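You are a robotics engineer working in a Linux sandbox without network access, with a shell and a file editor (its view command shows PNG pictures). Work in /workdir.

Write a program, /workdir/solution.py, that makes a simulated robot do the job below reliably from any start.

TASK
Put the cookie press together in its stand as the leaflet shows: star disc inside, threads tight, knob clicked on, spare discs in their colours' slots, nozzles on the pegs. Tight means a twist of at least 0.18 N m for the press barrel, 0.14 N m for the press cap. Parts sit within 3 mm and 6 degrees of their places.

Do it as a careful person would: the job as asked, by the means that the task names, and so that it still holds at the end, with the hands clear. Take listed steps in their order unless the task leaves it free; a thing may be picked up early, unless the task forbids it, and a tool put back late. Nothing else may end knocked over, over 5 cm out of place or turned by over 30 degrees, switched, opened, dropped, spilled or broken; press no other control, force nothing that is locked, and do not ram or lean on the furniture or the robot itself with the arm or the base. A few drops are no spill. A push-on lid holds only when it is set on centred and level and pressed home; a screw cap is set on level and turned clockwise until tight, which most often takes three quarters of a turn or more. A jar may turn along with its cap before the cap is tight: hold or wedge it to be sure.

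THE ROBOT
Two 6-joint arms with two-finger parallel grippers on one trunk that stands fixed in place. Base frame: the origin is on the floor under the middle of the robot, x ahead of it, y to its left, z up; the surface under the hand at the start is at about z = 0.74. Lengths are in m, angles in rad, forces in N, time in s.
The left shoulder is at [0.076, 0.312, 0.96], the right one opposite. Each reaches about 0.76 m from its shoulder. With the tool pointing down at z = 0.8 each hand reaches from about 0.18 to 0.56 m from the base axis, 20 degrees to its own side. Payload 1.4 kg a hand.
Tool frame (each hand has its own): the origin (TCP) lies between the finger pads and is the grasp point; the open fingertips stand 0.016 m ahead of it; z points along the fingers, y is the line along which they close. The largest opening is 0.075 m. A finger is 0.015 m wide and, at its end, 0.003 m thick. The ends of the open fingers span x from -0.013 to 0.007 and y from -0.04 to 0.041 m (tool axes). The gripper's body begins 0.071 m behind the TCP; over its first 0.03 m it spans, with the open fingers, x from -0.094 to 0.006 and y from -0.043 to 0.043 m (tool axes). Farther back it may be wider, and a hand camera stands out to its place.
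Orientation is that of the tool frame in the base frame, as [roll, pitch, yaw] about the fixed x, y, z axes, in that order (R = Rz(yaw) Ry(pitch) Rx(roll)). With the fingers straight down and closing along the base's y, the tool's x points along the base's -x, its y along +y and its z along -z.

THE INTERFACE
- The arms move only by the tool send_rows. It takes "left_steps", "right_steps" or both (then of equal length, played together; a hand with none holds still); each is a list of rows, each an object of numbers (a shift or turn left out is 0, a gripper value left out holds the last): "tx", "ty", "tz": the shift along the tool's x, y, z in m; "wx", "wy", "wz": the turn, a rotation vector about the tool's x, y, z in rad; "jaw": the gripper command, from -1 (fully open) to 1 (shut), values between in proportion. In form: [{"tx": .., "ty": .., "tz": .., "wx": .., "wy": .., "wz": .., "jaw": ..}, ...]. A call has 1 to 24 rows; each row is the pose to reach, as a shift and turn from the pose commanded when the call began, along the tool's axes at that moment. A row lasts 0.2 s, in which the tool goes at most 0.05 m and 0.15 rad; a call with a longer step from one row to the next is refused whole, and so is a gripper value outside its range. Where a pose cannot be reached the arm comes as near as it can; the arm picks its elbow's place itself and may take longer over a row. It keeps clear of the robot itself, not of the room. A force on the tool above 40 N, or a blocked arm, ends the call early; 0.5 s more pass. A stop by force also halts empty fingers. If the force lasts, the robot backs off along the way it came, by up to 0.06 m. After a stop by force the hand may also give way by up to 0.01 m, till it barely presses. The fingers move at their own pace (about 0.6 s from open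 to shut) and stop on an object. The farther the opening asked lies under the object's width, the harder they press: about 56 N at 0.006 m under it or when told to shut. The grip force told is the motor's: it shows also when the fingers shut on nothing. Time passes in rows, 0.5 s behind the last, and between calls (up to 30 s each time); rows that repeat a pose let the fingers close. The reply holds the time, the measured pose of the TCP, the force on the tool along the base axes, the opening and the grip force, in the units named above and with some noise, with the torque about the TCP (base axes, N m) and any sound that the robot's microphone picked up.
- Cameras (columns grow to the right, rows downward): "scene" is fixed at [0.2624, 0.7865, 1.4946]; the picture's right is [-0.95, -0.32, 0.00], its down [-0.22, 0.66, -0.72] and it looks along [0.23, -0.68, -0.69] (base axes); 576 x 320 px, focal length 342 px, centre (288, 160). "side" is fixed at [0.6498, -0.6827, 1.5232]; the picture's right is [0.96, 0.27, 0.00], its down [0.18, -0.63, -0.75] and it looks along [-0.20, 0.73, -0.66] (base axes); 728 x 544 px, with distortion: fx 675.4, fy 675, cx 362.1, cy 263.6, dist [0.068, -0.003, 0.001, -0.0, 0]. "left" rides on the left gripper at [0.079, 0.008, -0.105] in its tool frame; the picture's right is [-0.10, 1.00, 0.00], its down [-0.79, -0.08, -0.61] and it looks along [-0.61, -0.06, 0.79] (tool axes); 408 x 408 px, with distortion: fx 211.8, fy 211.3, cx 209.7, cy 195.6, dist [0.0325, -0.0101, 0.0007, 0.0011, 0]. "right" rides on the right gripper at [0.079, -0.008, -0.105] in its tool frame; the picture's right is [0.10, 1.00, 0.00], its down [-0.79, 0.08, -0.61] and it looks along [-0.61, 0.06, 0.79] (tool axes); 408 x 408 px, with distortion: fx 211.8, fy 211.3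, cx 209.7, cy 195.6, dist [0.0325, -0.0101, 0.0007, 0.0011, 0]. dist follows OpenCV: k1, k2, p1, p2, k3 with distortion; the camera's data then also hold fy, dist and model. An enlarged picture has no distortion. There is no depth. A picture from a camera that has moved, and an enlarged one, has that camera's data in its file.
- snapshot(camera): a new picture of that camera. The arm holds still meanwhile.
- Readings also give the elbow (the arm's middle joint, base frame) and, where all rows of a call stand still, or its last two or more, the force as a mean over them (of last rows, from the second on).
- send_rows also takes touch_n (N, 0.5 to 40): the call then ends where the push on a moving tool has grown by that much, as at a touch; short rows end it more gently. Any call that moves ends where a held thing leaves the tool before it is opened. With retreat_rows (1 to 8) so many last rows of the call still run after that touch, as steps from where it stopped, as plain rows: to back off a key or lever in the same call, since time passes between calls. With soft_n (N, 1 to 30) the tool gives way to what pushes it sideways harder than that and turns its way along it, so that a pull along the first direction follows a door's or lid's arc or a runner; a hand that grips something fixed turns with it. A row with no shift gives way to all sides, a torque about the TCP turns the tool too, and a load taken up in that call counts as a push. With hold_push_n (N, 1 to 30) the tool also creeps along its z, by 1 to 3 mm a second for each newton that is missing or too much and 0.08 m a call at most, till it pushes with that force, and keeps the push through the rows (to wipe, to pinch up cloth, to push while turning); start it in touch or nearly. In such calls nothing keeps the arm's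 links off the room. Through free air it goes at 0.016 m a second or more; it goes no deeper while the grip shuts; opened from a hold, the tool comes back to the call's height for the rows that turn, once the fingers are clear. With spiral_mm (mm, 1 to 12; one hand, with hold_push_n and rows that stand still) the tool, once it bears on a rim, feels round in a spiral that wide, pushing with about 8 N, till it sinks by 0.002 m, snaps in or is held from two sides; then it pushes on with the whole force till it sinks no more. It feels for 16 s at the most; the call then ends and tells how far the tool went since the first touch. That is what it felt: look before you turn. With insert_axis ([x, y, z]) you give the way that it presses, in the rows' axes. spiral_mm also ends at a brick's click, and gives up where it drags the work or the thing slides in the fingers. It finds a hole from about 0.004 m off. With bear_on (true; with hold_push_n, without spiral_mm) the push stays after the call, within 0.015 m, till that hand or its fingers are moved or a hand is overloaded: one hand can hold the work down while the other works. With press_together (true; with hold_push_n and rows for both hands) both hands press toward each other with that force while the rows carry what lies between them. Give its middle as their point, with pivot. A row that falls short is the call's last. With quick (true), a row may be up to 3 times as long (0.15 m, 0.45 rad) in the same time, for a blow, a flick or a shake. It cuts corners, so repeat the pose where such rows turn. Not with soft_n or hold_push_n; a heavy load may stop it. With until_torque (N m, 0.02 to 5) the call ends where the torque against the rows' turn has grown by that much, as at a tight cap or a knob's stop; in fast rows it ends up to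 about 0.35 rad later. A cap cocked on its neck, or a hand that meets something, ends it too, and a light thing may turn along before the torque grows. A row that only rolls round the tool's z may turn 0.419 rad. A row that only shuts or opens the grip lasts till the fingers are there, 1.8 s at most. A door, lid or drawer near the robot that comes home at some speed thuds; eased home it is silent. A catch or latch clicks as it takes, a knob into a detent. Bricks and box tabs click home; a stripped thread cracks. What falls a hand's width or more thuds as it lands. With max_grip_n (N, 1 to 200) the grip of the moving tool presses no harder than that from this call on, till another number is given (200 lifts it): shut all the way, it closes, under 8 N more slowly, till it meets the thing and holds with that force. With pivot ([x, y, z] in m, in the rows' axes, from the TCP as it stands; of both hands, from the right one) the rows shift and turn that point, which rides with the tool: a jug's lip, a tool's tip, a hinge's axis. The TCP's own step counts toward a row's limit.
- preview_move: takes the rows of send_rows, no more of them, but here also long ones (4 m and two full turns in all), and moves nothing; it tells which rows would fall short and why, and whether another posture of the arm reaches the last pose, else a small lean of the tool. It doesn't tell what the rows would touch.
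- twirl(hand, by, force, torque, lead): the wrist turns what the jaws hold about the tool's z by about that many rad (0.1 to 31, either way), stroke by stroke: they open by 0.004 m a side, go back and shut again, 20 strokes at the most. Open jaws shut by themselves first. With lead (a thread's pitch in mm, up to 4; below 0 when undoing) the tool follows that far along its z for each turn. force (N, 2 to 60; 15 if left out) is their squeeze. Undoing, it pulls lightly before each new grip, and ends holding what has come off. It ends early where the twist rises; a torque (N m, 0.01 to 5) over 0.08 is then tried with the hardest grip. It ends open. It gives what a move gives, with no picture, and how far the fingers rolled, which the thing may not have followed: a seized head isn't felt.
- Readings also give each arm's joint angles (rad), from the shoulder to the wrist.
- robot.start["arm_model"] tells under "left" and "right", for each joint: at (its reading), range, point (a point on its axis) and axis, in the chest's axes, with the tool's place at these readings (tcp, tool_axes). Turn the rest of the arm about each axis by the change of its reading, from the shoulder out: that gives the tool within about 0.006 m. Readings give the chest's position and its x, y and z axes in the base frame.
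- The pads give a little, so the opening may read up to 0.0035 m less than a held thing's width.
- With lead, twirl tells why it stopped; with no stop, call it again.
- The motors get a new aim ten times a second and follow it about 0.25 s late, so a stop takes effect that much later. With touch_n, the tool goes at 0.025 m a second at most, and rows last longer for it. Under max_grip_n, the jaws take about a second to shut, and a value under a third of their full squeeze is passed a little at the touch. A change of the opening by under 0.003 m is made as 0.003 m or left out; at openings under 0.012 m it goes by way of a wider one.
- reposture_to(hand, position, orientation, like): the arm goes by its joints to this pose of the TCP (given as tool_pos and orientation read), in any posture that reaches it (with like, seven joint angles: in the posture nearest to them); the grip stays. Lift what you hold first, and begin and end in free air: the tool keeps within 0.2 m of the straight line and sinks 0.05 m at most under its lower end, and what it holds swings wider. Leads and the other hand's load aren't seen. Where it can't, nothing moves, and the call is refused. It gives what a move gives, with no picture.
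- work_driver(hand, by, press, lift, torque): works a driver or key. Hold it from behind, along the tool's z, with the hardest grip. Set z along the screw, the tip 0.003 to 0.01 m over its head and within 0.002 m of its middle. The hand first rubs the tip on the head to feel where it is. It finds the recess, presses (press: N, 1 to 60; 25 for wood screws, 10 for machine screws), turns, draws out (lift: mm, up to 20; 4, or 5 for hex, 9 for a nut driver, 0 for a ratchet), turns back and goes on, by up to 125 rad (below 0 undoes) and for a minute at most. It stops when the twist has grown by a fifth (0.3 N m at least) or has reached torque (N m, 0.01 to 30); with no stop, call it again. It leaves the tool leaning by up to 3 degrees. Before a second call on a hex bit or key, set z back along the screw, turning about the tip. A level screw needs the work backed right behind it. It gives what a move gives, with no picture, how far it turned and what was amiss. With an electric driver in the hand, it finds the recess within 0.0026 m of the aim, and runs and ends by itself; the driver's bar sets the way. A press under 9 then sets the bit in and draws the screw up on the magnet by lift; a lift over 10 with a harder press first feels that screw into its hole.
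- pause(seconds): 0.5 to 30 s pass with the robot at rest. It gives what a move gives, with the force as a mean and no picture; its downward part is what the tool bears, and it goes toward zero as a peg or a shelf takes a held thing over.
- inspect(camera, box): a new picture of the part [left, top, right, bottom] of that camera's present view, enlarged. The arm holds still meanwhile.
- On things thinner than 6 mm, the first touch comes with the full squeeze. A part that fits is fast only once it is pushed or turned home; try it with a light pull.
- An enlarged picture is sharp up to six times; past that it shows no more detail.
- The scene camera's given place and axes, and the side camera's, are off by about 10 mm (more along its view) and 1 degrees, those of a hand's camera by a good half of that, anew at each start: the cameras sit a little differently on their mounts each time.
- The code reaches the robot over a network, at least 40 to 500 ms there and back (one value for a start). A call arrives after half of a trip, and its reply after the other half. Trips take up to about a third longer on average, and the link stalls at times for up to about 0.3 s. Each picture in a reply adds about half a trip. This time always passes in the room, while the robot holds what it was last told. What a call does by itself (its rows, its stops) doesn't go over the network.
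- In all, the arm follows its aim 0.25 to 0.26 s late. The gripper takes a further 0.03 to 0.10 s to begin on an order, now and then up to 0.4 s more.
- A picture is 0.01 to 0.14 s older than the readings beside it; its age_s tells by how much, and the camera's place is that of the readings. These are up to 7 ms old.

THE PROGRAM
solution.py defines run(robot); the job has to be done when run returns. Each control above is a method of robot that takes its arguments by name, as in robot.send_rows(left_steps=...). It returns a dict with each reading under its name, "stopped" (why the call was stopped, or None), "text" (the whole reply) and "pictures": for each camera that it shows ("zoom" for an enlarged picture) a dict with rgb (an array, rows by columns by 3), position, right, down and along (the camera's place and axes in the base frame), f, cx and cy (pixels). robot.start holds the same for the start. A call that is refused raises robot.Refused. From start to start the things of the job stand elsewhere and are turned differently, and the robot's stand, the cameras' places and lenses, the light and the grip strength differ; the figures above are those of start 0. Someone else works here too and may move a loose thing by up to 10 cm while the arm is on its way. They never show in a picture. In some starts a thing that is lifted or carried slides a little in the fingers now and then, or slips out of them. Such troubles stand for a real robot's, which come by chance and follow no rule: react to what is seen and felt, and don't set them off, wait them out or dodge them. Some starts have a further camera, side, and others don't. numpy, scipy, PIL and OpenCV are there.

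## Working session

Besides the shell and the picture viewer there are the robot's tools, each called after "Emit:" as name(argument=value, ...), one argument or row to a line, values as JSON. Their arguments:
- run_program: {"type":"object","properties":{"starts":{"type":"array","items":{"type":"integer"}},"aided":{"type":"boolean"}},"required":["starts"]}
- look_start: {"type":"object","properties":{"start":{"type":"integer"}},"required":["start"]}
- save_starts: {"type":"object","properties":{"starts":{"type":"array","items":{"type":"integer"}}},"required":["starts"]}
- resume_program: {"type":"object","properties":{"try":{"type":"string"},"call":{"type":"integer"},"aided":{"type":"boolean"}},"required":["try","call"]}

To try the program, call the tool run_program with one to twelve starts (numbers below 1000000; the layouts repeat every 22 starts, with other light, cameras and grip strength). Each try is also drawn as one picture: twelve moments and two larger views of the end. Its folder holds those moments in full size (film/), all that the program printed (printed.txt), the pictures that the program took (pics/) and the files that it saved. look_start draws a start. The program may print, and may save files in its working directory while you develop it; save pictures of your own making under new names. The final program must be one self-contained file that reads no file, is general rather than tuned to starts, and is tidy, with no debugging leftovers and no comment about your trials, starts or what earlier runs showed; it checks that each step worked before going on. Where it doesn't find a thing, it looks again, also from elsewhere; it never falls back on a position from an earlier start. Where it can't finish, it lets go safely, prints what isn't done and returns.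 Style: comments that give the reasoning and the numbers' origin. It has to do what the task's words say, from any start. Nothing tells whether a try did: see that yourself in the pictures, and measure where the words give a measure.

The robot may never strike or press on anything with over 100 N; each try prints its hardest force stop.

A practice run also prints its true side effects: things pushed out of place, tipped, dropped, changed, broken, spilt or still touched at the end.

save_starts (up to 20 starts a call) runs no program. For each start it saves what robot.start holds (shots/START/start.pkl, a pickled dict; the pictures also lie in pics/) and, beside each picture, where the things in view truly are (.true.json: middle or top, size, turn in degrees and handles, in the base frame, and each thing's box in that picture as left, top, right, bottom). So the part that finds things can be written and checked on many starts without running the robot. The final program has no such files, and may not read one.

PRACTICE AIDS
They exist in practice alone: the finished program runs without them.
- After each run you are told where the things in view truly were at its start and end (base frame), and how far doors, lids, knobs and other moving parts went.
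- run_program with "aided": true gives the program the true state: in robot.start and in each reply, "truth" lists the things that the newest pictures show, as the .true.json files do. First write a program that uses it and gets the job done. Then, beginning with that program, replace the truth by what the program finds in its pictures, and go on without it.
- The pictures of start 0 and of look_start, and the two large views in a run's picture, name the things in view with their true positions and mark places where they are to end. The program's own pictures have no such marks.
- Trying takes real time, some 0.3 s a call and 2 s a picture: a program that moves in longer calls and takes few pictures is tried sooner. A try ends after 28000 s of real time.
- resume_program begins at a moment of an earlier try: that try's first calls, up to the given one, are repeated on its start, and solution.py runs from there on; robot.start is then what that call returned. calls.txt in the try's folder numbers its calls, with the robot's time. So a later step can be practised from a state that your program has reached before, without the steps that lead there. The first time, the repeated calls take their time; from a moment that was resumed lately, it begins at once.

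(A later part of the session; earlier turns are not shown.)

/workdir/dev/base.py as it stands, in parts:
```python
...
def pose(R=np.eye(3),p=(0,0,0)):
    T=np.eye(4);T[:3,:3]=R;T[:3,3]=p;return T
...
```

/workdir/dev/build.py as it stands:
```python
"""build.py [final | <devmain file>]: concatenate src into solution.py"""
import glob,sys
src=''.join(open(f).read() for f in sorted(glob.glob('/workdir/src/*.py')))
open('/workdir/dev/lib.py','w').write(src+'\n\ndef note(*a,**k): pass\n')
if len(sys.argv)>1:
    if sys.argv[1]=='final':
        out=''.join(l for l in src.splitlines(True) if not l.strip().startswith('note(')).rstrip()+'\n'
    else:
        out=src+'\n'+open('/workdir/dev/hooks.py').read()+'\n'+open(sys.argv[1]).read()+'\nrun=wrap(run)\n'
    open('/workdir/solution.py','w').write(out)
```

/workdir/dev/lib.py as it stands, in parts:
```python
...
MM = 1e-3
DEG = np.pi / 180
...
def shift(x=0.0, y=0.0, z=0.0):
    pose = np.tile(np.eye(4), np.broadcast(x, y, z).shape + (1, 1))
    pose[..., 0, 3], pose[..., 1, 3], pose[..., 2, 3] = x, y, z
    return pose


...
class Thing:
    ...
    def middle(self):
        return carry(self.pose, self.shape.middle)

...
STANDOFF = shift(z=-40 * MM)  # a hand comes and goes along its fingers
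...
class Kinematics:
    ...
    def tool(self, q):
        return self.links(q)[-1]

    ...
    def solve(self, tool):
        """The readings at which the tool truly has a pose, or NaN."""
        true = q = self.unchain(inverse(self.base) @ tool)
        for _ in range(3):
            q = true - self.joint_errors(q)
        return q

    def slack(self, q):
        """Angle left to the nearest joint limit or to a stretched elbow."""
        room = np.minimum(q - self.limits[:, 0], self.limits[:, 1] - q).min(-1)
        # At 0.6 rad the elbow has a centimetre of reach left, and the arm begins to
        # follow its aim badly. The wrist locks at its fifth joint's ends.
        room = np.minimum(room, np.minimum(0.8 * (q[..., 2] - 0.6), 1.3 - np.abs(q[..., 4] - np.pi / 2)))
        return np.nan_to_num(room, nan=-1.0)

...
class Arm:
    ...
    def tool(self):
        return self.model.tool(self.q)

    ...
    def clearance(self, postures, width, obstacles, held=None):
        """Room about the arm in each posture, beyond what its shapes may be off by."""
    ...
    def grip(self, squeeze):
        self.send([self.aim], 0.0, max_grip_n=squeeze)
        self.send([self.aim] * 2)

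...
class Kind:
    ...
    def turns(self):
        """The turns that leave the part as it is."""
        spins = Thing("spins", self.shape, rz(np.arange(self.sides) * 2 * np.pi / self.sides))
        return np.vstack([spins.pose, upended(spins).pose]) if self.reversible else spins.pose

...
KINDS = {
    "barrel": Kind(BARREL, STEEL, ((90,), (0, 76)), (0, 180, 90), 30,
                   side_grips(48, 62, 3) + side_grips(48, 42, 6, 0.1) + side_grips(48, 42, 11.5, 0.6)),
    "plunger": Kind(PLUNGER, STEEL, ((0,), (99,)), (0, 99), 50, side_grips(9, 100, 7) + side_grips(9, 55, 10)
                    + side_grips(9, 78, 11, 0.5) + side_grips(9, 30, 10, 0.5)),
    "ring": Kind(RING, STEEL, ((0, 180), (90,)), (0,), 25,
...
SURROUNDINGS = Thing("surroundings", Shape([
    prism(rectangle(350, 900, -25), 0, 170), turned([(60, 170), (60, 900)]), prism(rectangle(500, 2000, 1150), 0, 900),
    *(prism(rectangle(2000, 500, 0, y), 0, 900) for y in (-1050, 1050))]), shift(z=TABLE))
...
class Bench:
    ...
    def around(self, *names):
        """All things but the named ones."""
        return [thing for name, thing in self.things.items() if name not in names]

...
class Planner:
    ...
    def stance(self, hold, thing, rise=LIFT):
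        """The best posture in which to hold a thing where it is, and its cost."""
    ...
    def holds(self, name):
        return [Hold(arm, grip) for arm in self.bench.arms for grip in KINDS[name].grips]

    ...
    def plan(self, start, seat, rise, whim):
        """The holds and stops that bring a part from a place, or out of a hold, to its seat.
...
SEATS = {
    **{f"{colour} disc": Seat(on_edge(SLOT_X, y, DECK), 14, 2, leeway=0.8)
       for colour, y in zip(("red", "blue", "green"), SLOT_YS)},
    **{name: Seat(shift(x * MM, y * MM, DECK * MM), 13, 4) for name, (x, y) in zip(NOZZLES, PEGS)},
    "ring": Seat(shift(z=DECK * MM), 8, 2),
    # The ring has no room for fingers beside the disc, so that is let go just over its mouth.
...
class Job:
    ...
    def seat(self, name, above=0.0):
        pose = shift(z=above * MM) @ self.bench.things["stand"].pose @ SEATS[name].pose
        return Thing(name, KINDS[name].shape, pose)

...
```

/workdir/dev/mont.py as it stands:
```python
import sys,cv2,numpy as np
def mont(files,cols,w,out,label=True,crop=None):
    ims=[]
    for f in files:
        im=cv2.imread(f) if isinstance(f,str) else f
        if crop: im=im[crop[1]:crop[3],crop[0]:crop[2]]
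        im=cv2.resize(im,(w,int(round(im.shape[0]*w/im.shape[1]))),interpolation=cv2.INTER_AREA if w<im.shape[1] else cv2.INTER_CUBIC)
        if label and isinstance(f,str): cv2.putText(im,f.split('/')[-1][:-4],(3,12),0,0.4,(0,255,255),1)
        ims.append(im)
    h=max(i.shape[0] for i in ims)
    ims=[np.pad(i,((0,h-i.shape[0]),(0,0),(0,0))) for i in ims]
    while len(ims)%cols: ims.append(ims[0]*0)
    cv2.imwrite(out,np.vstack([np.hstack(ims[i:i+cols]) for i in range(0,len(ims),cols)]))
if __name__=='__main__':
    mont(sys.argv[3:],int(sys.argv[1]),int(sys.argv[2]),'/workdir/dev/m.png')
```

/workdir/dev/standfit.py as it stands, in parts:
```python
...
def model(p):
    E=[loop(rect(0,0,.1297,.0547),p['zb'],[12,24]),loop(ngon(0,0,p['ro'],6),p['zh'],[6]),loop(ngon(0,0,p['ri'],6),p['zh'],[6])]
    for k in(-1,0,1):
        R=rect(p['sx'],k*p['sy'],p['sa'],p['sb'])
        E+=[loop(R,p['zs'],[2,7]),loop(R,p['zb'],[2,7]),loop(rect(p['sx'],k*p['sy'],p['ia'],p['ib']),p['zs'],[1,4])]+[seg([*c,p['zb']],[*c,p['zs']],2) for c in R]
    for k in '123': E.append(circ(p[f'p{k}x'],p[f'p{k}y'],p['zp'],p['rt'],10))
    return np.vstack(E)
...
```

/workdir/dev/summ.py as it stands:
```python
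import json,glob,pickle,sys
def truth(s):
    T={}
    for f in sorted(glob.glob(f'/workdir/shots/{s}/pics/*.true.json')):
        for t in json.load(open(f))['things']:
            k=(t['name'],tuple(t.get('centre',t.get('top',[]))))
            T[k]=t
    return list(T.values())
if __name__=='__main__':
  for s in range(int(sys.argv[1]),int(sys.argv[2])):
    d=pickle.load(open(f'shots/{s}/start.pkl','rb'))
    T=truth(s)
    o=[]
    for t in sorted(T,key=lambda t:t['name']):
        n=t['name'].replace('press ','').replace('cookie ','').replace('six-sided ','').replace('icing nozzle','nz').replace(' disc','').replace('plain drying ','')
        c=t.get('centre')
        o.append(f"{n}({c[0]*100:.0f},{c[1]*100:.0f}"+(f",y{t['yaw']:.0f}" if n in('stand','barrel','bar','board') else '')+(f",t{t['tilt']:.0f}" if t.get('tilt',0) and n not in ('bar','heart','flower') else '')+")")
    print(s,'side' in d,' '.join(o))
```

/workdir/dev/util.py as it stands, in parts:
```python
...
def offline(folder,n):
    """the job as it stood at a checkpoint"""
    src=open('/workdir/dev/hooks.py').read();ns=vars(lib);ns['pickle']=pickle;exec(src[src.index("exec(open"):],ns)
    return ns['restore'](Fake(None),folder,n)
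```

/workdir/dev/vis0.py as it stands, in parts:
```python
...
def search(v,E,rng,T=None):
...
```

```bash
cd /workdir; sed -n '50,68p;160,209p' runs/048_start148/log.txt | cut -c1-190; cat src/35_kinds.py; cat dev/t62.py
```

```text
[116 225s] plan red disc 2 R2/180 (0.62,0.06,t90)
[119 229s] spot red disc 1 0.8635 40 [-2.5 0.9 -0.1 -0. -0.2 2.2]
[120 231s]   creep 13.2 [-0. 0.4 0.1] [ 0.1 -0. 0.1]
[121 232s]   creep 4.8 [1.7 1.7 0.4] [0. 0. 0.]
[122 233s]   creep 5.0 [0.7 0.4 0.1] [0. 0. 0.]
[123 234s]   creep 2.5 [ 0.7 -0.2 0. ] [0. 0. 0.]
[124 235s]   creep 0.8 [-1. -0.4 -0.1] [0. 0. 0.]
[125 235s] spot red disc 1 0.8813 40 [-0.3 0. -0. 0.1 0.2 -0.2]
[125 235s]   creep 25.7 [-1.3 -0.4 -0.1] [0. 0. 0.]
[126 236s]   creep 21.9 [-0.5 -0.6 -0.1] [0. 0. 0.]
[127 237s]   creep 18.2 [-0.7 0. -0. ] [0. 0. 0.]
[128 238s]   creep 14.4 [-0.6 -0.3 -0.1] [0. 0. 0.]
[129 239s]   creep 10.9 [ 0.3 -0.6 -0.1] [0. 0. 0.]
[130 240s]   creep 6.6 [0.9 0.2 0.1] [0. 0. 0.]
[131 240s]   creep 3.2 [0.8 0.3 0.1] [0. 0. 0.]
[132 241s]   creep 1.0 [0.3 0.7 0.1] [0. 0. 0.]
[134 244s] gripped 0.0014 0.002 21.9
[136 246s] spot red disc 1 0.8194 46 [-0.3 0.8 0.6 0.7 0.3 -0.3]
[136 246s] plan red disc 2 L47/68 (0.62,0.06,t90)
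[250 396s]   creep 1.3 [-0.2 -0. 0.1] [0. 0. 0.]
[251 397s]   creep -0.4 [0.2 0. 0.6] [0. 0. 0.]
[253 399s] gripped 0.0457 0.047 16.9
[258 407s] spot red disc 1 0.9219 67 [-0.3 1.4 -0.4 -0.4 -1. 0. ]
[258 407s] plan red disc 1 (0.62,0.06,t90)
[264 426s] spot stand 1 0.8651 142 [-0.2 1.1 1.6 -0. -0.1 0.1]
[265 426s] spot stand 1 0.8538 169 [-1.2 1. 3.9 -0.2 -0.1 0.2]
[267 426s] spot red disc 2 0.8763 133 [-0.9 -0.4 2. 0.2 -0. 0.2]
[267 426s] askew [ 0.3 4.3 -35. -0.3 0. 0.5] [0. 0. 0.] heart [0.619, 0.056, 0.816] y178 t90
[267 426s]   creep 18.0 [0.3 4.1 0. ] [0. 0. 0.]
[268 429s]   creep 10.8 [1.8 2.3 0. ] [0. 0. 0.]
[269 430s]   creep 7.5 [0. 0.9 0. ] [0. 0. 0.]
[270 431s]   creep 4.6 [-1.2 0.9 0. ] [0. 0. 0.]
[271 432s]   creep 1.5 [-0.3 -0.6 0. ] [0. 0. 0.]
[272 433s]   creep 1.1 [-0.5 -0.2 0. ] [0. 0. 0.]
[273 434s]   creep 1.0 [-0.5 -0.1 0. ] [0. 0. 0.]
[274 435s]   creep 1.2 [-1. 0.3 0. ] [0. 0. 0.]
[275 436s]   creep -1.9 [ 0.2 -0.8 0. ] [0. 0. 0.]
[276 436s]   creep -2.2 [-1.1 -0.1 0. ] [0. 0. 0.]
[277 437s]   creep -2.2 [-1. 0.1 0. ] [0. 0. 0.]
[278 438s]   creep -3.8 [1.1 1. 0. ] [0. 0. 0.]
[279 439s]   creep -4.3 [ 0.4 -1.1 0. ] [0. 0. 0.]
[280 440s]   creep -3.7 [0.2 0.3 0. ] [0. 0. 0.]
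[281 440s] spot stand 1 0.8714 140 [-0.4 0.6 1.4 -0. -0.1 0.1]
[283 440s] spot red disc 2 0.8407 132 [-0. -0.2 0.6 0.1 0.1 -0.3]
[283 440s] askew [ 0.1 0.1 -14. -0.4 0. 0.5] [0. 0. 0.] heart [0.62, 0.061, 0.794] y178 t90
[283 440s]   creep 12.0 [ 0.1 -0.1 0. ] [0. 0. 0.]
[284 442s]   creep 11.3 [-0.9 -0.1 0. ] [0. 0. 0.]
[285 443s]   creep 11.8 [-2.3 0.4 0. ] [0. 0. 0.]
[286 444s]   creep 11.8 [-2.2 1. 0. ] [0. 0. 0.]
[287 445s]   creep 11.9 [-2.3 1.2 0. ] [0. 0. 0.]
[288 446s]   creep 11.9 [-2.8 -0.2 0. ] [0. 0. 0.]
[289 447s]   creep 12.1 [-2.3 1.4 0. ] [ 0. 0.1 -0. ]
[290 448s]   creep 11.8 [-2.2 0.8 0. ] [ 0.1 0.2 -0.1]
[292 450s]   push 0 13.5782 [ 1.5 -2. 13.6] [ 1.9 -2. ] [-0.6 -0.4 -0.3] [-5. 1.4 1.9]
[293 451s]   push 2 13.8174 [ 1.5 -1.5 13. ] [ 1.9 -1.7] [-0.5 -0.1 -0.1] [ 2.7 -0.2 4.8]
[294 452s]   push 4 13.4388 [ 1. -0.7 11.8] [ 1.9 -1.7] [-0.3 0. -0. ] [-1.5 0.8 7.3]
[296 460s]   creep 10.7 [-0.2 -1.5 0. ] [-1.9 3.3 -3.5]
[297 461s]   creep 10.3 [0.4 0.6 0. ] [-1.3 3.3 -9.8]
[298 462s]   push 0 13.4739 [ 1. -1.3 13.5] [-0.4 -0.6] [-0.7 -0.2 -0.1] [-1.1 0.3 1.4]
[299 464s]   push 2 13.0873 [ 0.6 -0.7 12.3] [-0.4 -0.6] [-0.6 -0. -0. ] [-4.4 0.7 4.7]
[300 465s]   push 4 13.3966 [ 0.6 -0.6 11.8] [-0.4 -0.6] [-0.8 -0.1 0. ] [-3.7 1.5 6.5]
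[302 472s]   creep 10.9 [ 0.8 -0.8 0. ] [-1.6 2.7 -2.7]
[303 473s]   creep 10.2 [-0.2 0.5 0. ] [-0.9 2.6 -7.5]
[304 474s]   creep 10.0 [-1.2 1.4 0. ] [ -2. 3. -11.3]
[305 476s]   push 0 12.9691 [ 2.3 -2.9 13. ] [ 1.2 -1.4] [-0.7 -0.2 -0. ] [-1.1 0.7 1.1]
[306 477s]   push 2 12.6623 [ 2.6 -1.9 11.9] [ 0.7 -0.5] [-0.6 -0.2 0.1] [-0.2 0.4 4.6]
[307 478s]   push 4 12.8967 [ 2.3 -1.4 11.3] [ 0. -0.3] [-0.8 -0.6 0. ] [ 3.6 -1.5 4.3]
[310 480s] spot red disc 2 0.814 116 [ 0.7 0.5 -0.7 2.9 0.3 0.7]
[310 480s] SETBACK red disc the red disc does not go in [<FrameSummary file solution.py, line 2487 in run>, <FrameSummary file solution.py, line 2429 in fit>, <FrameSummary file solution.py,
# --------------------------------------------------------------------------
# What is known of each kind of part: how it may lie and how it may be held.
# --------------------------------------------------------------------------

PLAY = 11 * MM  # how much wider than a part the fingers open
HOVER = 5 * MM  # from this height, fingertips feel their way down to a surface


@dataclass(eq=False)
class Grip:
    tool: np.ndarray  # in the part's frame
    width: float
    cost: float = 0.0
    bears: bool = False  # the fingertips are set on what the part lies on

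    @property
    def opening(self):
        return min(self.width + PLAY, OPEN)


def side_grips(width, height, depth, cost=0.0, leans=(-180, 180)):
    """Grips across the axis; the pads touch `depth` ahead of the TCP, the tips are at 16."""
    return [Grip(shift(z=height * MM) @ ry(np.pi - lean * DEG) @ shift(z=-depth * MM), width * MM, cost)
            for lean in np.arange(*leans, 7.5)]


def end_grip(length, depth, cost=0.0):
    """A grip along the axis, which lies `depth` ahead of the TCP."""
    return Grip(shift(z=length * MM / 2) @ rx(np.pi / 2) @ shift(z=-depth * MM), length * MM, cost)


def flat_grip(lean):
    """A grip on the rim of a disc that lies flat, with the fingertips' lowest corners.

    The more the hand leans, the sooner something else of it touches down first.
    """
    tool = ry(np.pi - lean * DEG) @ shift(*-TIPS) @ shift(-6 * MM * np.sign(lean))
    return Grip(tool, 47 * MM, 1.5 + (lean / 35) ** 4, bears=True)


def upended(thing):
    return thing.at(thing.pose @ shift(*thing.shape.middle) @ rx(np.pi) @ shift(*-thing.shape.middle))


def tipped(thing):
    """The thing tipped up to eight sides, as if it had come to lie on some edge."""
    leaning = [displaced(thing, np.r_[0, 0, 0, turn, 0]) for turn in polygon(22 * DEG, 8)]
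    return [other.at(shift(z=thing.bottom - other.bottom) @ other.pose) for other in leaning]


def resting(shape, tilt):
    """The pose of a tilted shape that lies on z = 0 with its middle over the origin."""
    pose = ry(tilt * DEG) @ rz(np.pi / 2) @ shift(*-shape.middle)
    return shift(z=-carry(pose, shape.corners)[:, 2].min()) @ pose


@dataclass(eq=False)
class Kind:
    shape: Shape
    colours: tuple
    rests: tuple  # tilts at which it comes to rest: the usual ones, then the others
    steady: tuple  # tilts at which it may be set down on the table
    squeeze: float  # N
    grips: list
    sides: int = 36
    reversible: bool = False

    @cached_property
    def turns(self):
        """The turns that leave the part as it is."""
        spins = Thing("spins", self.shape, rz(np.arange(self.sides) * 2 * np.pi / self.sides))
        return np.vstack([spins.pose, upended(spins).pose]) if self.reversible else spins.pose

    def offset(self, part, goal):
        """The shortest step, about its middle, that lays a part on a goal."""
        goals = goal.pose @ self.turns
        turns = swing(part.axis, goals[:, :3, 2]) if self.sides > 6 else step_between(part.pose, goals)[:, 3:]
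        return np.r_[goal.middle - part.middle, turns[dot(turns, turns).argmin()]]


def disc_kind(colour):
    grips = [end_grip(2, 23), *side_grips(47, 1, 11.5, 0.1, (-90, 90)), *map(flat_grip, np.arange(-35, 36, 7))]
    return Kind(DISC, (colour,), ((0,), (25, 90)), (), 20, grips, reversible=True)


def nozzle_kind():
    """Its cylinder is just long enough for two hands: one from the tip's side, one from the base's."""
    grips = [grip for depth, cost in ((11, 0), (13.5, 0.4))
             for grip in side_grips(25, 13, depth, cost, (-60, 60)) + side_grips(25, 4.5, depth + 0.5, cost, (60, 300))]
    return Kind(NOZZLE, STEEL, ((0,), (106,)), (0, 106), 25, [*grips, end_grip(42, 12, 1.5)])


STEEL = ("wood", "grey", "black")  # whatever it mirrors
NOZZLES = ["first nozzle", "second nozzle", "third nozzle"]
# The big ones come first, since they hide the others. The push fits need a hard squeeze.
KINDS = {
    "barrel": Kind(BARREL, STEEL, ((90,), (0, 76)), (0, 180, 90), 30,
                   side_grips(48, 62, 3) + side_grips(48, 42, 6, 0.1) + side_grips(48, 42, 11.5, 0.6)),
    "plunger": Kind(PLUNGER, STEEL, ((0,), (99,)), (0, 99), 50, side_grips(9, 100, 7) + side_grips(9, 55, 10)
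                    + side_grips(9, 78, 11, 0.5) + side_grips(9, 30, 10, 0.5)),
    "ring": Kind(RING, STEEL, ((0, 180), (90,)), (0,), 25,
                 side_grips(58, 19, 10, 0, (-90, 90)) + side_grips(58, 7, 10, 0, (90, 270)), sides=6),
    "cap": Kind(CAP, STEEL, ((0, 180), (18, 90, 162)), (0,), 25,
                side_grips(58, 12, 9, 0, (-90, 90)) + side_grips(58, 5, 9, 0, (90, 270))),
    "red disc": disc_kind("red"), "green disc": disc_kind("green"), "blue disc": disc_kind("blue"),
    "star disc": disc_kind("yellow"),
    "knob": Kind(KNOB, ("black",), ((0, 180), (58, 90)), (0,), 45, side_grips(38, 18, 5) + side_grips(38, 16, 11, 0.3)),
    **dict.fromkeys(NOZZLES, nozzle_kind()),
}


from util import *
lib.note=lambda *a,**k:None
job=offline('047_start144',175)
b=job.bench;P=job.planner
name='blue disc';t0=b.things[name];goal=job.seat(name)
def show(x):
    if isinstance(x,Hold): return f'{x.arm.side[0]}{x.grip.width/MM:.0f}/{np.degrees(np.arctan2(x.grip.tool[0,2],-x.grip.tool[2,2])):.0f}'
    return f'({x.middle[0]:.2f},{x.middle[1]:.2f})'
for dx in (0,8,13):
    t=b.things[name]=t0.at(shift(dx*MM)@t0.pose)
    print('dx',dx)
    for h in P.holds(name):
        q,c=P.stance(h,t)
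        if np.isfinite(c): print('  ',show(h),round(c,2),(q/DEG).round(),'at seat',round(P.stance(h,goal,SEATS[name].rise)[1],2))
    print([show(s) for s in P.plan(t,goal,SEATS[name].rise,0)])
```

```bash
cd /workdir; grep -n "SLOT\|DECK" src/15_parts.py; sed -n '333,370p;376,417p' runs/048_start148/log.txt | grep -v creep| cut -c1-170; cd dev; OPENBLAS_NUM_THREADS=1 python3 vw.py "(48,148)" 282 283 309 310 543 544
```

```text
6:DECK = 18.0  # top of the stand's plate
8:SLOT_X, SLOT_YS = 88.0, (33, 0, -33)
15:    solids = [prism(plate, 0, DECK), prism(wall, DECK - 2, 26, bore=33)]
17:    edges = [rim(plate, DECK - 0.4, TOP, 1.2, 10), rim(rectangle(259, 109), -0.4, FOOT, pitch=20),
18:             rim(wall, 26, TOP), rim(wall, DECK + 0.5, FOOT, pitch=10),
19:             rim(polygon(36.5, 6), 26, (180, 90)), rim(polygon(34.2, 6), DECK + 0.5, (180, 180), pitch=10)]
21:    for y in SLOT_YS:
22:        holder = rectangle(55.1, 10.2, SLOT_X, y)
23:        solids.append(prism(holder, DECK - 2, 32))
24:        edges += [rim(holder, 32, TOP, pitch=6), rim(holder, DECK + 0.5, FOOT, pitch=6), uprights(holder, DECK, 32)]
26:        profile = [(8.3, DECK), (8.3, 27.3), (5.5, 30.5)]
28:        edges += [circle(5.5, 30.5, (40, 90), count=12, x=x, y=y), circle(8.3, DECK, FOOT, count=14, x=x, y=y)]
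58:PLAIN_BOARD, HOLDERS, SLOTTED_BOARD = board_shapes()
[500 724s] plan red disc 1 (0.62,0.06,t90)
[506 744s] spot stand 1 0.874 142 [-0.7 0.8 2.1 -0. -0.1 0.1]
[507 744s] spot stand 1 0.8906 186 [-2.3 1.9 4.2 -0.2 -0.1 0.1]
[509 744s] spot red disc 2 0.8972 130 [-0.7 -0.3 1.5 0.1 0. 0.1]
[509 744s] askew [ 0.2 3.7 -32.7 -0.2 0. 0.3] [0. 0. 0.] heart [0.619, 0.057, 0.814] y178 t90
[514 749s] spot stand 1 0.8677 142 [-0.5 1.4 1.9 -0. -0.1 0.1]
[516 749s] spot red disc 2 0.8946 130 [ 0.1 0.1 -0.4 0. 0. -0. ]
[516 749s] askew [ 0.4 0.5 -17.2 -0.2 0. 0.1] [0. 0. 0.] heart [0.619, 0.06, 0.798] y178 t90
[527 761s]   push 0 9.2694 [ 1.4 -2.9 9.3] [ 1.9 -2. ] [-0.9 -0.3 -0.1] [-3.9 2. 1.1]
[528 762s]   push 2 8.613 [ 1.6 -1.3 7.8] [ 1.9 -1.1] [-0.7 0.2 0. ] [-6.5 2.1 4. ]
[529 763s]   push 4 9.0364 [ 1.5 -1.6 7.4] [ 1.8 -1.1] [-0.8 0. 0.1] [-0.1 0.5 5.9]
[533 773s]   push 0 9.4143 [ 0.9 -2.9 9.4] [-0.2 -1.9] [-0.6 -0.1 -0.2] [0.7 0.3 1.5]
[534 775s]   push 2 9.4015 [ 1.3 -1.6 8.6] [-0.2 -1.1] [-0.7 -0.2 0.1] [ 3.7 -0.9 1.5]
[535 776s]   push 4 8.823 [ 0.8 -1.9 7.2] [-0.2 -1. ] [-0.5 -0.1 0.1] [0.9 0.1 4.7]
[539 786s]   push 0 8.4383 [-2.7 -3.2 8.4] [-3. -3.] [-1.2 0.5 -0.3] [3.2 0.8 3. ]
[540 787s]   push 2 8.0289 [-3. -2.7 7.2] [-2.3 -1.9] [-1. 0.4 -0. ] [-0.1 1.3 4.3]
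[541 788s]   push 4 8.0607 [-2.9 -2. 6.5] [-1.4 -1.2] [-1. 0.5 0. ] [-2.5 0.1 5.9]
[544 790s] spot red disc 2 0.8086 106 [ 0.4 -0.1 0.3 2.8 -0.1 0.5]
[544 790s] SETBACK red disc the red disc does not go in [<FrameSummary file solution.py, line 2487 in run>, <FrameSummary file solution.py, line 2429 in fit>, <FrameSumma
[585 835s] plan red disc 1 (0.62,0.06,t90)
[590 849s] spot stand 1 0.8742 154 [-1.4 -0.3 2.1 0. -0.1 -0. ]
[591 849s] spot stand 1 0.8946 180 [-2.2 1.9 4.5 -0.2 -0.1 0.1]
[593 849s] spot red disc 2 0.8647 132 [-0.4 -0. -0. -0.5 0. 0.3]
[593 849s] askew [ -1.7 -0.8 -31.6 0.3 -0. -0.4] [0. 0. 0.] heart [0.621, 0.062, 0.812] y178 t90
[599 855s] spot stand 1 0.8645 149 [-1.6 -1.1 2.2 0. -0.1 -0.1]
[601 855s] spot red disc 2 0.8724 132 [ 0.2 0.1 -0.9 0. 0. -0.1]
[601 855s] askew [ -0.8 -0.9 -15.1 0.3 -0. -0.2] [0. 0. 0.] heart [0.62, 0.061, 0.797] y178 t90
[603 858s] spot stand 1 0.8551 149 [-1.7 -1. 2.1 0. -0.2 -0.1]
[605 858s] spot red disc 2 0.8705 132 [ 0. -0. 0.1 0. -0. 0. ]
[605 858s] askew [ -0.7 -0.5 -15.2 0.3 -0. -0.2] [0. 0. 0.] heart [0.62, 0.061, 0.797] y178 t90
[612 865s]   push 0 8.1263 [ 0.3 -0.1 8.1] [ 0.4 -0.5] [-0.6 -0.4 0.2] [-6.6 1.7 0.2]
[613 866s]   push 2 8.3062 [-0.2 -0.3 7.5] [ 0.4 -0.5] [-0.4 -0.2 0.2] [0.3 0.5 3.3]
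[614 868s]   push 4 7.4153 [-0.1 -0.1 5.8] [ 0.4 -0.5] [-0.3 0.2 0.2] [-5.2 2.6 6.6]
[619 878s]   push 0 7.2264 [ 0.4 -0.9 7.2] [-0.1 -1.2] [-1.1 0.3 0.1] [4. 1.8 3.7]
[620 880s]   push 2 6.9005 [-0.1 -0.6 6.1] [-0.1 -1.2] [-1. 0.4 0.1] [-1.7 0. 3.9]
[621 881s]   push 4 7.0099 [-0.3 -0.4 5.4] [-0.1 -1.2] [-0.7 0.4 0.2] [-2.8 1. 5.9]
[625 891s]   push 0 6.9939 [-2.6 -1. 7. ] [-2.7 -0.4] [-0.8 0.1 -0.2] [2.4 0. 2.7]
[626 892s]   push 2 7.3185 [-2.4 -0.3 6.5] [-2. -0.4] [-0.8 -0. 0. ] [ 2.5 -0.5 4.2]
[627 893s]   push 4 7.0063 [-2.9 0.1 5.4] [-1.5 -0.4] [-0.6 0.1 0.1] [-2.7 1.6 6.7]
[630 895s] spot red disc 2 0.8939 109 [ 0.1 -0. 0.1 2.1 -0.1 0.4]
[630 895s] SETBACK red disc the red disc does not go in [<FrameSummary file solution.py, line 2487 in run>, <FrameSummary file solution.py, line 2429 in fit>, <FrameSumma
```

View /workdir/dev/m.png

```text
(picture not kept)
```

```bash
cd /workdir/dev; cat > t72.py <<'EOF'
from util import *
lib.note=lambda *a,**k:None
job=offline('048_start148',116)
b=job.bench;P=job.planner
def show(x):
    if isinstance(x,Hold): return f'{x.arm.side[0]}{x.grip.width/MM:.0f}/{np.degrees(np.arctan2(x.grip.tool[0,2],-x.grip.tool[2,2])):.0f}'
    return f'({x.middle[0]:.2f},{x.middle[1]:.2f})'
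for name in ('red disc','blue disc'):
    t=b.things[name];goal=job.seat(name)
    for h in P.holds(name):
        q,c=P.stance(h,goal,SEATS[name].rise)
        if np.isfinite(c): print('  ',show(h),round(c,2),(q/DEG).round(),round(float(h.arm.model.slack(q)),3),'at start',round(P.stance(h,t)[1],2))
    t0=time.time()
    print([show(s) for s in P.plan(t,goal,SEATS[name].rise,0)],time.time()-t0)
name='red disc';goal=job.seat(name)
for arm in b.arms:
    g=KINDS[name].grips[0]
    tools=goal.pose@KINDS[name].turns@g.tool
    q=arm.model.solve(tools);qa=arm.model.solve(shift(z=SEATS[name].rise)@tools);qb=arm.model.solve(tools@STANDOFF)
    for i in range(len(tools)):
        if arm.model.slack(q[i])>-.1: print(arm.side,tools[i,:3,2].round(2),(q[i]/DEG).round(),[round(float(arm.model.slack(x[i])),2) for x in(q,qa,qb)],arm.clearance(np.array([q[i],qb[i]]),g.opening,[*b.around(name),SURROUNDINGS])/MM)
EOF
OPENBLAS_NUM_THREADS=1 python3 t72.py; cd ..; python3 - <<'EOF'
import glob,re
from collections import Counter
c=Counter()
for f in sorted(glob.glob('/workdir/runs/04*_start*/log.txt')):
    w=None
    for l in open(f):
        m=re.search(r'gripped (\S+) (\S+)',l)
        if m: w=m[2]
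        m=re.search(r'INSERTED (red|blue|green) disc',l)
        if m: c[w,'in']+=1
        if re.search(r'SETBACK (red|blue|green) disc the .* does not',l): c[w,'fail']+=1
print(c)
EOF
```

```text
   l2/180 0.16 [ 26.  62.  59.  23. 104.  15.] 0.347 at start inf
   l47/-90 2.74 [ 22.  61.  64.  28.  99. 103.] 0.258 at start inf
   l47/60 2.49 [12. 71. 51. 34. 63. 96.] 0.235 at start inf
   l47/68 1.76 [14. 69. 51. 37. 71. 98.] 0.234 at start inf
   l47/75 1.88 [17. 61. 70. 19. 82. 99.] 0.335 at start inf
   l47/83 2.25 [ 19.  60.  68.  23.  90. 101.] 0.3 at start inf
   r2/180 1.35 [ 40.  74.  40.  22. 120.  29.] 0.083 at start 0.04
   r47/60 3.28 [ 26.  68.  61.   9.  75. 114.] 0.076 at start inf
   r47/68 2.95 [ 28.  68.  58.  16.  83. 115.] 0.057 at start inf
   r47/75 3.62 [ 32.  64.  68.   4.  97. 114.] 0.065 at start 1.33
   r47/-35 1.69 [ 25.  70.  54.   8.  49. -57.] 0.269 at start 0.26
   r47/-28 3.25 [ 23.  78.  40.  16.  39. -51.] 0.073 at start inf
['r2/180', '(0.62,0.06)'] 0.21224689483642578
   l2/180 0.2 [ 31.  60.  70.   6. 111.  15.] 0.496 at start inf
   l47/-90 2.83 [ 25.  65.  57.  32. 100. 106.] 0.205 at start inf
   l47/60 2.5 [16. 66. 66. 14. 67. 99.] 0.333 at start inf
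   l47/68 1.99 [ 18.  64.  66.  17.  75. 100.] 0.312 at start inf
   l47/75 1.88 [ 20.  63.  65.  21.  84. 102.] 0.284 at start inf
   l47/83 2.26 [ 23.  63.  62.  26.  92. 104.] 0.248 at start inf
   r2/180 0.21 [ 37.  66.  57.  13. 118.  27.] 0.311 at start 0.06
   r47/-30 2.16 [ 21.  75.  45.  18.  39. -55.] 0.154 at start inf
   r47/60 2.94 [ 23.  65.  68.   6.  73. 111.] 0.121 at start inf
   r47/68 2.46 [ 24.  71.  47.  32.  77. 113.] 0.079 at start inf
   r47/75 2.69 [ 27.  64.  62.  18.  90. 114.] 0.073 at start inf
   r47/83 4.19 [ 31.  61.  72.   6. 103. 114.] 0.065 at start inf
   r47/-35 1.41 [ 21.  75.  41.  26.  43. -58.] 0.096 at start 2.01
   r47/-28 2.5 [ 20.  74.  48.  15.  37. -55.] 0.19 at start inf
['r2/180', '(0.62,0.02)'] 0.048395395278930664
left [ 0.64 -0.02 -0.77] [ 26.  62.  59.  23. 104.  15.] [0.35, 0.31, 0.48] [10.684 22.   ]
left [ 0.77 -0.02 -0.64] [ 28.  56.  77.   1. 109.  13.] [0.6, 0.58, 0.73] [ 9.02 22.  ]
left [ 0.87 -0.03 -0.5 ] [ 29.  55.  89. -19. 112.  10.] [0.76, 0.76, 0.88] [-7.989 10.952]
left [ 0.94 -0.03 -0.34] [ 30.  57.  97. -40. 116.   6.] [0.84, 0.85, 0.78] [-15.994 -11.017]
left [ 0.98 -0.03 -0.17] [ 31.  63. 100. -59. 118.   1.] [0.5, 0.57, 0.41] [-44.009 -37.071]
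left [ 1.   -0.03  0.  ] [ 32.  70.  98. -77. 120.  -4.] [0.19, 0.24, 0.06] [-69.579 -69.588]
left [ 0.98 -0.03  0.17] [ 32.  80.  92. -92. 119. -10.] [-0.08, -0.04, -0.22] [-91.928 -98.882]
right [ 0.77 -0.02 -0.64] [ 40.  74.  40.  22. 120.  29.] [0.08, 0.04, 0.29] [ 9.02 22.  ]
right [ 0.87 -0.03 -0.5 ] [ 42.  68.  60.  -1. 126.  25.] [0.36, 0.35, 0.52] [-7.989 10.952]
right [ 0.94 -0.03 -0.34] [ 43.  67.  71. -23. 131.  18.] [0.51, 0.52, 0.54] [-15.994 -11.017]
right [ 0.98 -0.03 -0.17] [ 45.  71.  75. -44. 135.  10.] [0.51, 0.52, 0.46] [-44.009 -37.071]
right [ 1.   -0.03  0.  ] [ 45.  78.  74. -64. 137.  -0.] [0.42, 0.46, 0.31] [-69.579 -69.588]
right [ 0.98 -0.03  0.17] [ 46.  88.  66. -80. 137. -11.] [0.13, 0.15, -0.01] [-91.928 -98.882]
right [ 0.94 -0.03  0.34] [ 46. 102.  49. -90. 134. -21.] [-0.04, -0.07, -0.2] [-110.376 -124.065]
Counter({('0.002', 'in'): 80, ('0.047', 'in'): 50, ('0.002', 'fail'): 9, ('0.047', 'fail'): 6})
```

```bash
cd /workdir; grep -n "\.turns\|\.sides\|sides=\|stances(" src/*.py; sed -n '/^def cheapest_path/,/^$/p' src/*.py; cat dev/all.sh; cat dev/mock.py | head -60; sed -n '1217,1262p' runs/048_start148/log.txt | grep -v creep | cut -c1-170; cat src/65_eyes.py
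```

```text
src/20_vision.py:39:    def edge_distances(self):
src/35_kinds.py:71:        spins = Thing("spins", self.shape, rz(np.arange(self.sides) * 2 * np.pi / self.sides))
src/35_kinds.py:76:        goals = goal.pose @ self.turns
src/35_kinds.py:77:        turns = swing(part.axis, goals[:, :3, 2]) if self.sides > 6 else step_between(part.pose, goals)[:, 3:]
src/35_kinds.py:102:                 side_grips(58, 19, 10, 0, (-90, 90)) + side_grips(58, 7, 10, 0, (90, 270)), sides=6),
src/50_survey.py:178:            credit, guess = self.find(name, kind.shape, hints, kind.rests, kind.sides, spread(3, 2, 5, 6))
src/60_planner.py:12:def stances(arm, tools, opening, obstacles, rise=LIFT):
src/60_planner.py:44:        tools = thing.pose @ KINDS[thing.name].turns @ hold.grip.tool
src/60_planner.py:48:        postures, costs = stances(hold.arm, tools, opening, obstacles, rise)
src/60_planner.py:93:            costs = np.array([sum(stances(arm, shift(*part * k) @ tools, 0, obstacles + [thing] * (k == 0))[1]
src/60_planner.py:107:            postures, costs = stances(arm, tools[:2 * count:2], OPEN, [*self.bench.around(), SURROUNDINGS])
src/60_planner.py:136:        grips = KINDS[name].turns @ taker.grip.tool
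src/60_planner.py:177:        tools = np.array([kind.turns @ nodes[i].grip.tool for i in held])
src/60_planner.py:187:                guesses = stances(arm, (nodes[i].pose @ tools[own]).reshape(-1, 4, 4), PLAY, [], rises[i])[1]
def cheapest_path(costs, true_cost, patience):
    """Cheapest way from node 0 to node 1, or none; the guessed costs are checked only as needed."""
    checked = set()
    for _ in range(patience):
        totals, before = dijkstra(costs, indices=0, return_predecessors=True)
        if np.isinf(totals[1]):
            break
        path = [1]
        while path[0] != 0:
            path.insert(0, before[path[0]])
        for edge in sorted(set(zip(path, path[1:])) - checked, key=min):
            guess, costs[edge] = costs[edge], true_cost(*edge)
            checked.add(edge)
            if costs[edge] > guess + 0.02:
                break
        else:
            return path
    return []

#!/bin/bash
cd /workdir/dev; python3 mock.py 0 1 2 3 4 5 6 7 8 9 10 > /tmp/a.txt 2>&1 & sleep 2; python3 mock.py 11 12 13 14 15 16 17 18 19 20 21 > /tmp/b.txt 2>&1; wait; cat /tmp/a.txt /tmp/b.txt | cut -c1-${W:-900}
"""mock.py layouts...: the whole job on a kinematic stand-in, to find planning faults"""
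from util import *
import traceback
exec(open('world.py').read());exec(open('world.py').read(),vars(lib))
np.set_printoptions(precision=1,suppress=True,linewidth=200)
OUT=[];V=int(os.environ.get('V',0))
def note(*a,**k):
    if a[0]=='SETBACK': OUT.append(f'SETBACK {a[2]} '+'>'.join(f.name for f in a[3][-3:]))
    elif a[0]=='plan':
        if a[2]>2.6 or V: OUT.append(f'{a[1]} {a[2]:.1f} '+' '.join(a[3:-1]))
    elif a[0] in('POOR','HIT') or a[0]=='sweep' and (V or a[1]>1): OUT.append(' '.join(f'{x:.1f}' if isinstance(x,float) else str(x) for x in a))
lib.note=note;lib.tr=lambda *a:'';lib.fresh=lambda *a:'';lib.checkpoint=lambda j,s:globals().__setitem__('STEP',s);lib.traceback=traceback
Arm.q=property(lambda s:s.__dict__.get('_q',s.reading('joint angles')[JOINTS]));Arm.width=property(lambda s:s.__dict__.get('_w',OPEN))
ROWS=[0]
def send(s,aims,width=None,**o):
    if np.isnan(aims).any(): raise Setback('stretched')
    aims=np.array(aims);ROWS[0]+=len(aims)+2.5
    if (aims<s.model.limits[:,0]-.01).any() or (aims>s.model.limits[:,1]+.01).any(): raise Setback('limit')
    for aim in aims: s.aim,s.lag=aim,(s.lag+aim-s.aim).clip(-FRICTION,FRICTION)
    s._q=s.aim-s.lag
    if width is not None and not o.get('max_grip_n',200)<200: s._w=width
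Arm.send=send
def pin(s):
    s.aim,s.aim_known,s.lag=s.q,True,np.zeros(6)
Arm.relax=pin
Arm.grip=lambda s,f:setattr(s,'_w',s._w-PLAY if s._w<OPEN else .05)
def spot(s,arms,thing,freedom,margin=0,points=None,**k):
    n=[]
    for a in arms:
        v=a.field();v.blockers=[*a.body()[:2],a.palm_front(),*s.bench.other(a).body()];n.append(Trace(v,thing,s.bench.beside(thing.name)).count)
    if sum(n)<25 or V and min(n)<20: note('POOR',STEP,thing.name,n,traceback.extract_stack()[-2].name)
    if sum(n)<6: raise Setback('unseen '+thing.name)
    return thing
Eyes.spot=spot
_rg=Eyes.register
def register(s,arm,point,landmark=None):
    a=s.in_sight(arm,s.bench.things['stand']);b=landmark and s.in_sight(arm,s.bench.things[landmark])
    if not a or landmark and not b: note('POOR',STEP,'H' if arm.held else 'w','S' if a else '-','L' if b else '-',traceback.extract_stack()[-2].name[:2])
    return _rg(s,arm,point,landmark)
Eyes.register=register
_lu=Hands.line_up
def line_up(s,arm,*a):
    r=_lu(s,arm,*a)
    if len(s.eyes.watching(arm.load))<2: note('POOR',STEP,'one watcher',[(a.side,bool(a.held),round(np.linalg.norm(a.field().eye-arm.load.middle),3),a.field().project(arm.load.middle)) for a in s.bench.arms],show(hold_of(arm)))
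    return r
Hands.line_up=line_up
def press(s,arm,tool,point,seat): arm.send([arm.model.solve(tool)]);arm._q=arm.aim;return True
Hands.press=press
def stroke(s,arm,path,limit=np.inf): arm.send(leading(path));return [0.]*(len(path)//2-1)+[9. if np.isfinite(limit) else 0]
Hands.stroke=stroke
def arrow_from(s,barrel,side):
    arm=s.bench.face(barrel,lambda sights:3*sights@side);d=arm.field().eye-barrel.middle;OUT.append(f'arrow {arm.side[0]} {angle_between(d,side)/DEG:.0f}deg {np.linalg.norm(d):.2f}');s.bench.park(arm)
    s.n=getattr(s,'n',0)+1;return s.n==4
Eyes.arrow_from=arrow_from
def setup(s,seed=0):
    job=Job(Fake(pickle.load(open(f'../shots/{s}/start.pkl','rb'))));b=job.bench;b.things=true_things(truth(s));b.explored=True;job.take_stock=lambda:None;job.arrow=1-int(os.environ.get('A',0))
    b.things['leaflet']=Thing('leaflet',LEAFLET,shift(*b.things['stand'].middle[:2]+(.255,0),TABLE))
    r=np.random.default_rng(s+100*seed)
    if seed:
        for a in b.arms: a.model.set_errors(r.normal(0,.6,22)*Kinematics.DOUBT)
[1735 2291s] plan barrel 2 L48/-45 (0.53,0.03,t0)
[1738 2297s] spot barrel 1 0.9001 193 [-7.4 2.7 1.7 -1.8 -0. 0.3]
[1743 2301s] spot barrel 1 0.8983 191 [-0.5 2.1 0.2 0.1 0. 0.1]
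[1753 2311s] gripped 0.0468 0.048 26.0
[1755 2313s] spot barrel 1 0.9281 184 [-0.5 0.6 -0.6 -1.1 -0. 0.8]
[1760 2329s] arrow 0.2687 0.283
[1766 2349s] arrow 0.1067 0.1272
[1766 2349s] SETBACK barrel the barrel's arrow is not to be seen [<FrameSummary file solution.py, line 2398 in insert>, <FrameSummary file solution.py, line 2362 in bring
[1803 2378s] found stand 0.7574 [533.6 27.6 753.2] [-0. -0. 10.]
[1803 2378s] found leaflet 0.9287 [791.4 12.5 873.6] [ 0. -0. 10.]
[1803 2378s] found first board 0.7913 [ 498.1 -268.8 744.4] [-0. 0. 10.]
[1803 2378s] found second board 0.7938 [546. 297.2 743.8] [-0. -0. 10.]
[1804 2384s] CHECKPOINT barrel
[1809 2400s] arrow 0.273 0.2808
[1815 2423s] arrow 0.0933 0.0902
[1815 2423s] SETBACK barrel the barrel's arrow is not to be seen [<FrameSummary file solution.py, line 2398 in insert>, <FrameSummary file solution.py, line 2362 in bring
[1868 2469s] found stand 0.7663 [533.4 27.5 753.1] [-0. -0. 10.]
[1868 2469s] found leaflet 0.9384 [791.6 12.5 873.6] [ 0. -0. 10.]
[1868 2469s] found first board 0.7954 [ 498.3 -268.9 744.4] [-0. 0. 10.]
[1868 2469s] found second board 0.7909 [545.7 297.1 743.6] [-0. -0. 10.]
[1868 2469s] found barrel 0.7104 [348.7 220.4 781.9] [-0. -0.1 10. ]
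# --------------------------------------------------------------------------
# Close looks, to guide the hands.
# --------------------------------------------------------------------------

class Eyes:
    def __init__(self, bench):
        self.bench = bench

    def spot(self, arms, thing, freedom, margin=8 * MM, points=None, rivals=(), outsiders=()):
        """Look at a thing from where the arms are. Returns it at its fitted pose, or a rival that fits better.

        Outsiders are far-fetched poses, to be tried only if nothing else fits.
        """
        points, others = thing.corners if points is None else points, self.bench.beside(thing.name)
        views = [arm.look(points, margin, others=self.bench.other(arm).body()) for arm in arms]
        found = match(views, thing, freedom, others)
        note("spot", thing.name, len(arms), found.score, found.count, step_between(thing.pose, found.thing.pose) / spread(1, 1, 1, 1), thing=found.thing, views=len(arms))
        for rival in rivals:
            other = match(views, rival, freedom, others)
            note("rival", other.score, other.count)
            found = other if other.score > found.score + 0.05 and other.count > found.count / 2 else found
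        if found.score < 0.55:  # it may have slid, rolled or been moved farther than was thought
            views = [arm.look(points, margin + 20 * MM, others=self.bench.other(arm).body()) for arm in arms]
            steps = self.bench.random.normal(0, 2.5, (20, 6)) @ (np.diag(freedom) if freedom.ndim == 1 else freedom.T)
            guesses = [*(displaced(thing, step) for step in steps), *outsiders]
            best = max((match(views, guess, freedom, others) for guess in guesses),
                       key=lambda other: other.score * min(other.count / (found.count + 1), 1))
            found = best if best.score > max(0.55, found.score + 0.12) else found
            note("wider", thing.name, best.score, best.count, step_between(thing.pose, best.thing.pose) / spread(1, 1, 1, 1), thing=best.thing, views=len(arms))
        if found.score < 0.4:
            raise Setback(f"the {thing.name} is not where it should be")
        return found.thing

    def check_load(self, arm, arms=None):
        """See how the part sits in the fingers; it can slide and pivot between the pads."""
        load = arm.load
        wobble = 4 if load.shape is DISC and arm.width > 0.02 else 1.5  # a disc held by its rim
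        freedom = np.kron(np.eye(2), arm.tool[:3, :3]) * np.r_[3 * MM, 1 * MM, 3 * MM, np.radians([wobble, 6, wobble])]
        pivoted = arm.tool @ shift(*PADS) @ ry(np.arange(-90, 91, 15) * DEG) @ shift(*-PADS) @ arm.held.pose
        load = self.spot(arms or [arm], load, about(carry(arm.tool, PADS) - load.middle) @ freedom,
                         outsiders=[*map(load.at, pivoted)])
        arm.held = load.at(inverse(arm.tool) @ load.pose)

    def sway(self, arms, guides, point):
        """How far aside the parts that guide another stand at a point; they have some play."""
        moves = [self.spot(arms, guide, spread(1, 1, 1, 2)).pose @ inverse(guide.pose) for guide in guides]
        return (np.mean([carry(move, point) for move in moves or [np.eye(4)]], axis=0) - point) * (1, 1, 0)

    def in_sight(self, arm, thing):
        """Whether enough of a thing shows to place the camera by it."""
        blockers = [*self.bench.beside(thing.name), *arm.body()[:2], arm.palm_front(), *self.bench.other(arm).body()]
        return Trace(arm.field(), thing, blockers).count > (30 if thing.name in KINDS else 60)

    def register(self, arm, point, landmark=None):
        """Trim an arm's model so that it sees the stand, near a point, right where it is.

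        Over the press little of the stand may show, so a part of the press serves as a second landmark.
        """
        stand, correction, doubt = self.bench.things["stand"], np.eye(4), 4
        point = np.r_[point[:2], stand.middle[2]]
        arm.model.trim(correction)
        if self.in_sight(arm, stand):
            seen = self.spot([arm], stand, about(point - stand.middle) * spread(2.5, 2, 0.4, 0.6), 0.08, point[None])
            correction, doubt = stand.pose @ inverse(seen.pose), 1
            arm.model.trim(correction)
        part = self.bench.things.get(landmark)
        if part and self.in_sight(arm, part):
            seen = self.spot([arm], part, spread(doubt, doubt, 0.01, 0.01), 12 * MM)
            arm.model.trim(part.pose @ inverse(seen.pose) @ correction)

    def watching(self, thing, within=0.46):
        """The arms whose cameras have a thing in near view."""
        return [arm for arm in self.bench.arms
                if np.linalg.norm(arm.field().eye - thing.middle) < within and arm.field().frames(thing.middle, 15)]

    def watch(self, helper, thing, postures=()):
        """Bring a camera to look at a thing, crosswise to the other arm's and clear of its postures."""
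        other = self.bench.other(helper)
        sight = unit(other.field().eye - thing.middle)
        below = max(0.025, 0.4 * (thing.middle[2] - self.bench.things["stand"].middle[2]))
        keep_off = [link for q in postures for link in other.body(q)]
        for far in (0.34, 0.44):
            choice, _ = self.bench.vantages(helper, thing, below, far,
                                            lambda sights: np.abs(np.cross(sights, sight)[:, 2]), keep_off)
            if len(choice):
                return self.bench.go_to_any(helper, choice, 0.0)

    def arrow_from(self, barrel, side):
        """Look for the barrel's arrow from one side. Returns its sense along the barrel's z, or 0."""
        arm = self.bench.face(barrel, lambda sights: 3 * sights @ side)
        view = arm.look(barrel.corners, 10 * MM, others=self.bench.other(arm).body())
        self.bench.park(arm)
        others = self.bench.around("barrel")
        return arrow_sense(view, match([view], barrel, spread(4, 3, 2, 3), others).thing, others)

    def examine(self, name, landmark=None):
        """Measure a part on the stand with both cameras."""
        thing = self.bench.things[name]
        for arm in self.bench.arms:
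            if arm not in self.watching(thing, 0.37) or not self.in_sight(arm, self.bench.things["stand"]):
                self.watch(arm, thing)
        for arm in self.watching(thing):
            self.register(arm, thing.middle, landmark)
        rivals = tipped(thing) if name == "star disc" else ()  # it can catch on the ring's mouth
        freedom = about(thing.pose[:3, 3] - thing.middle) * spread(1.5, 3, 3, 3)  # it leans about its foot
        self.bench.things[name] = self.spot(self.watching(thing), thing, freedom, rivals=rivals)
        return self.bench.things[name]
```

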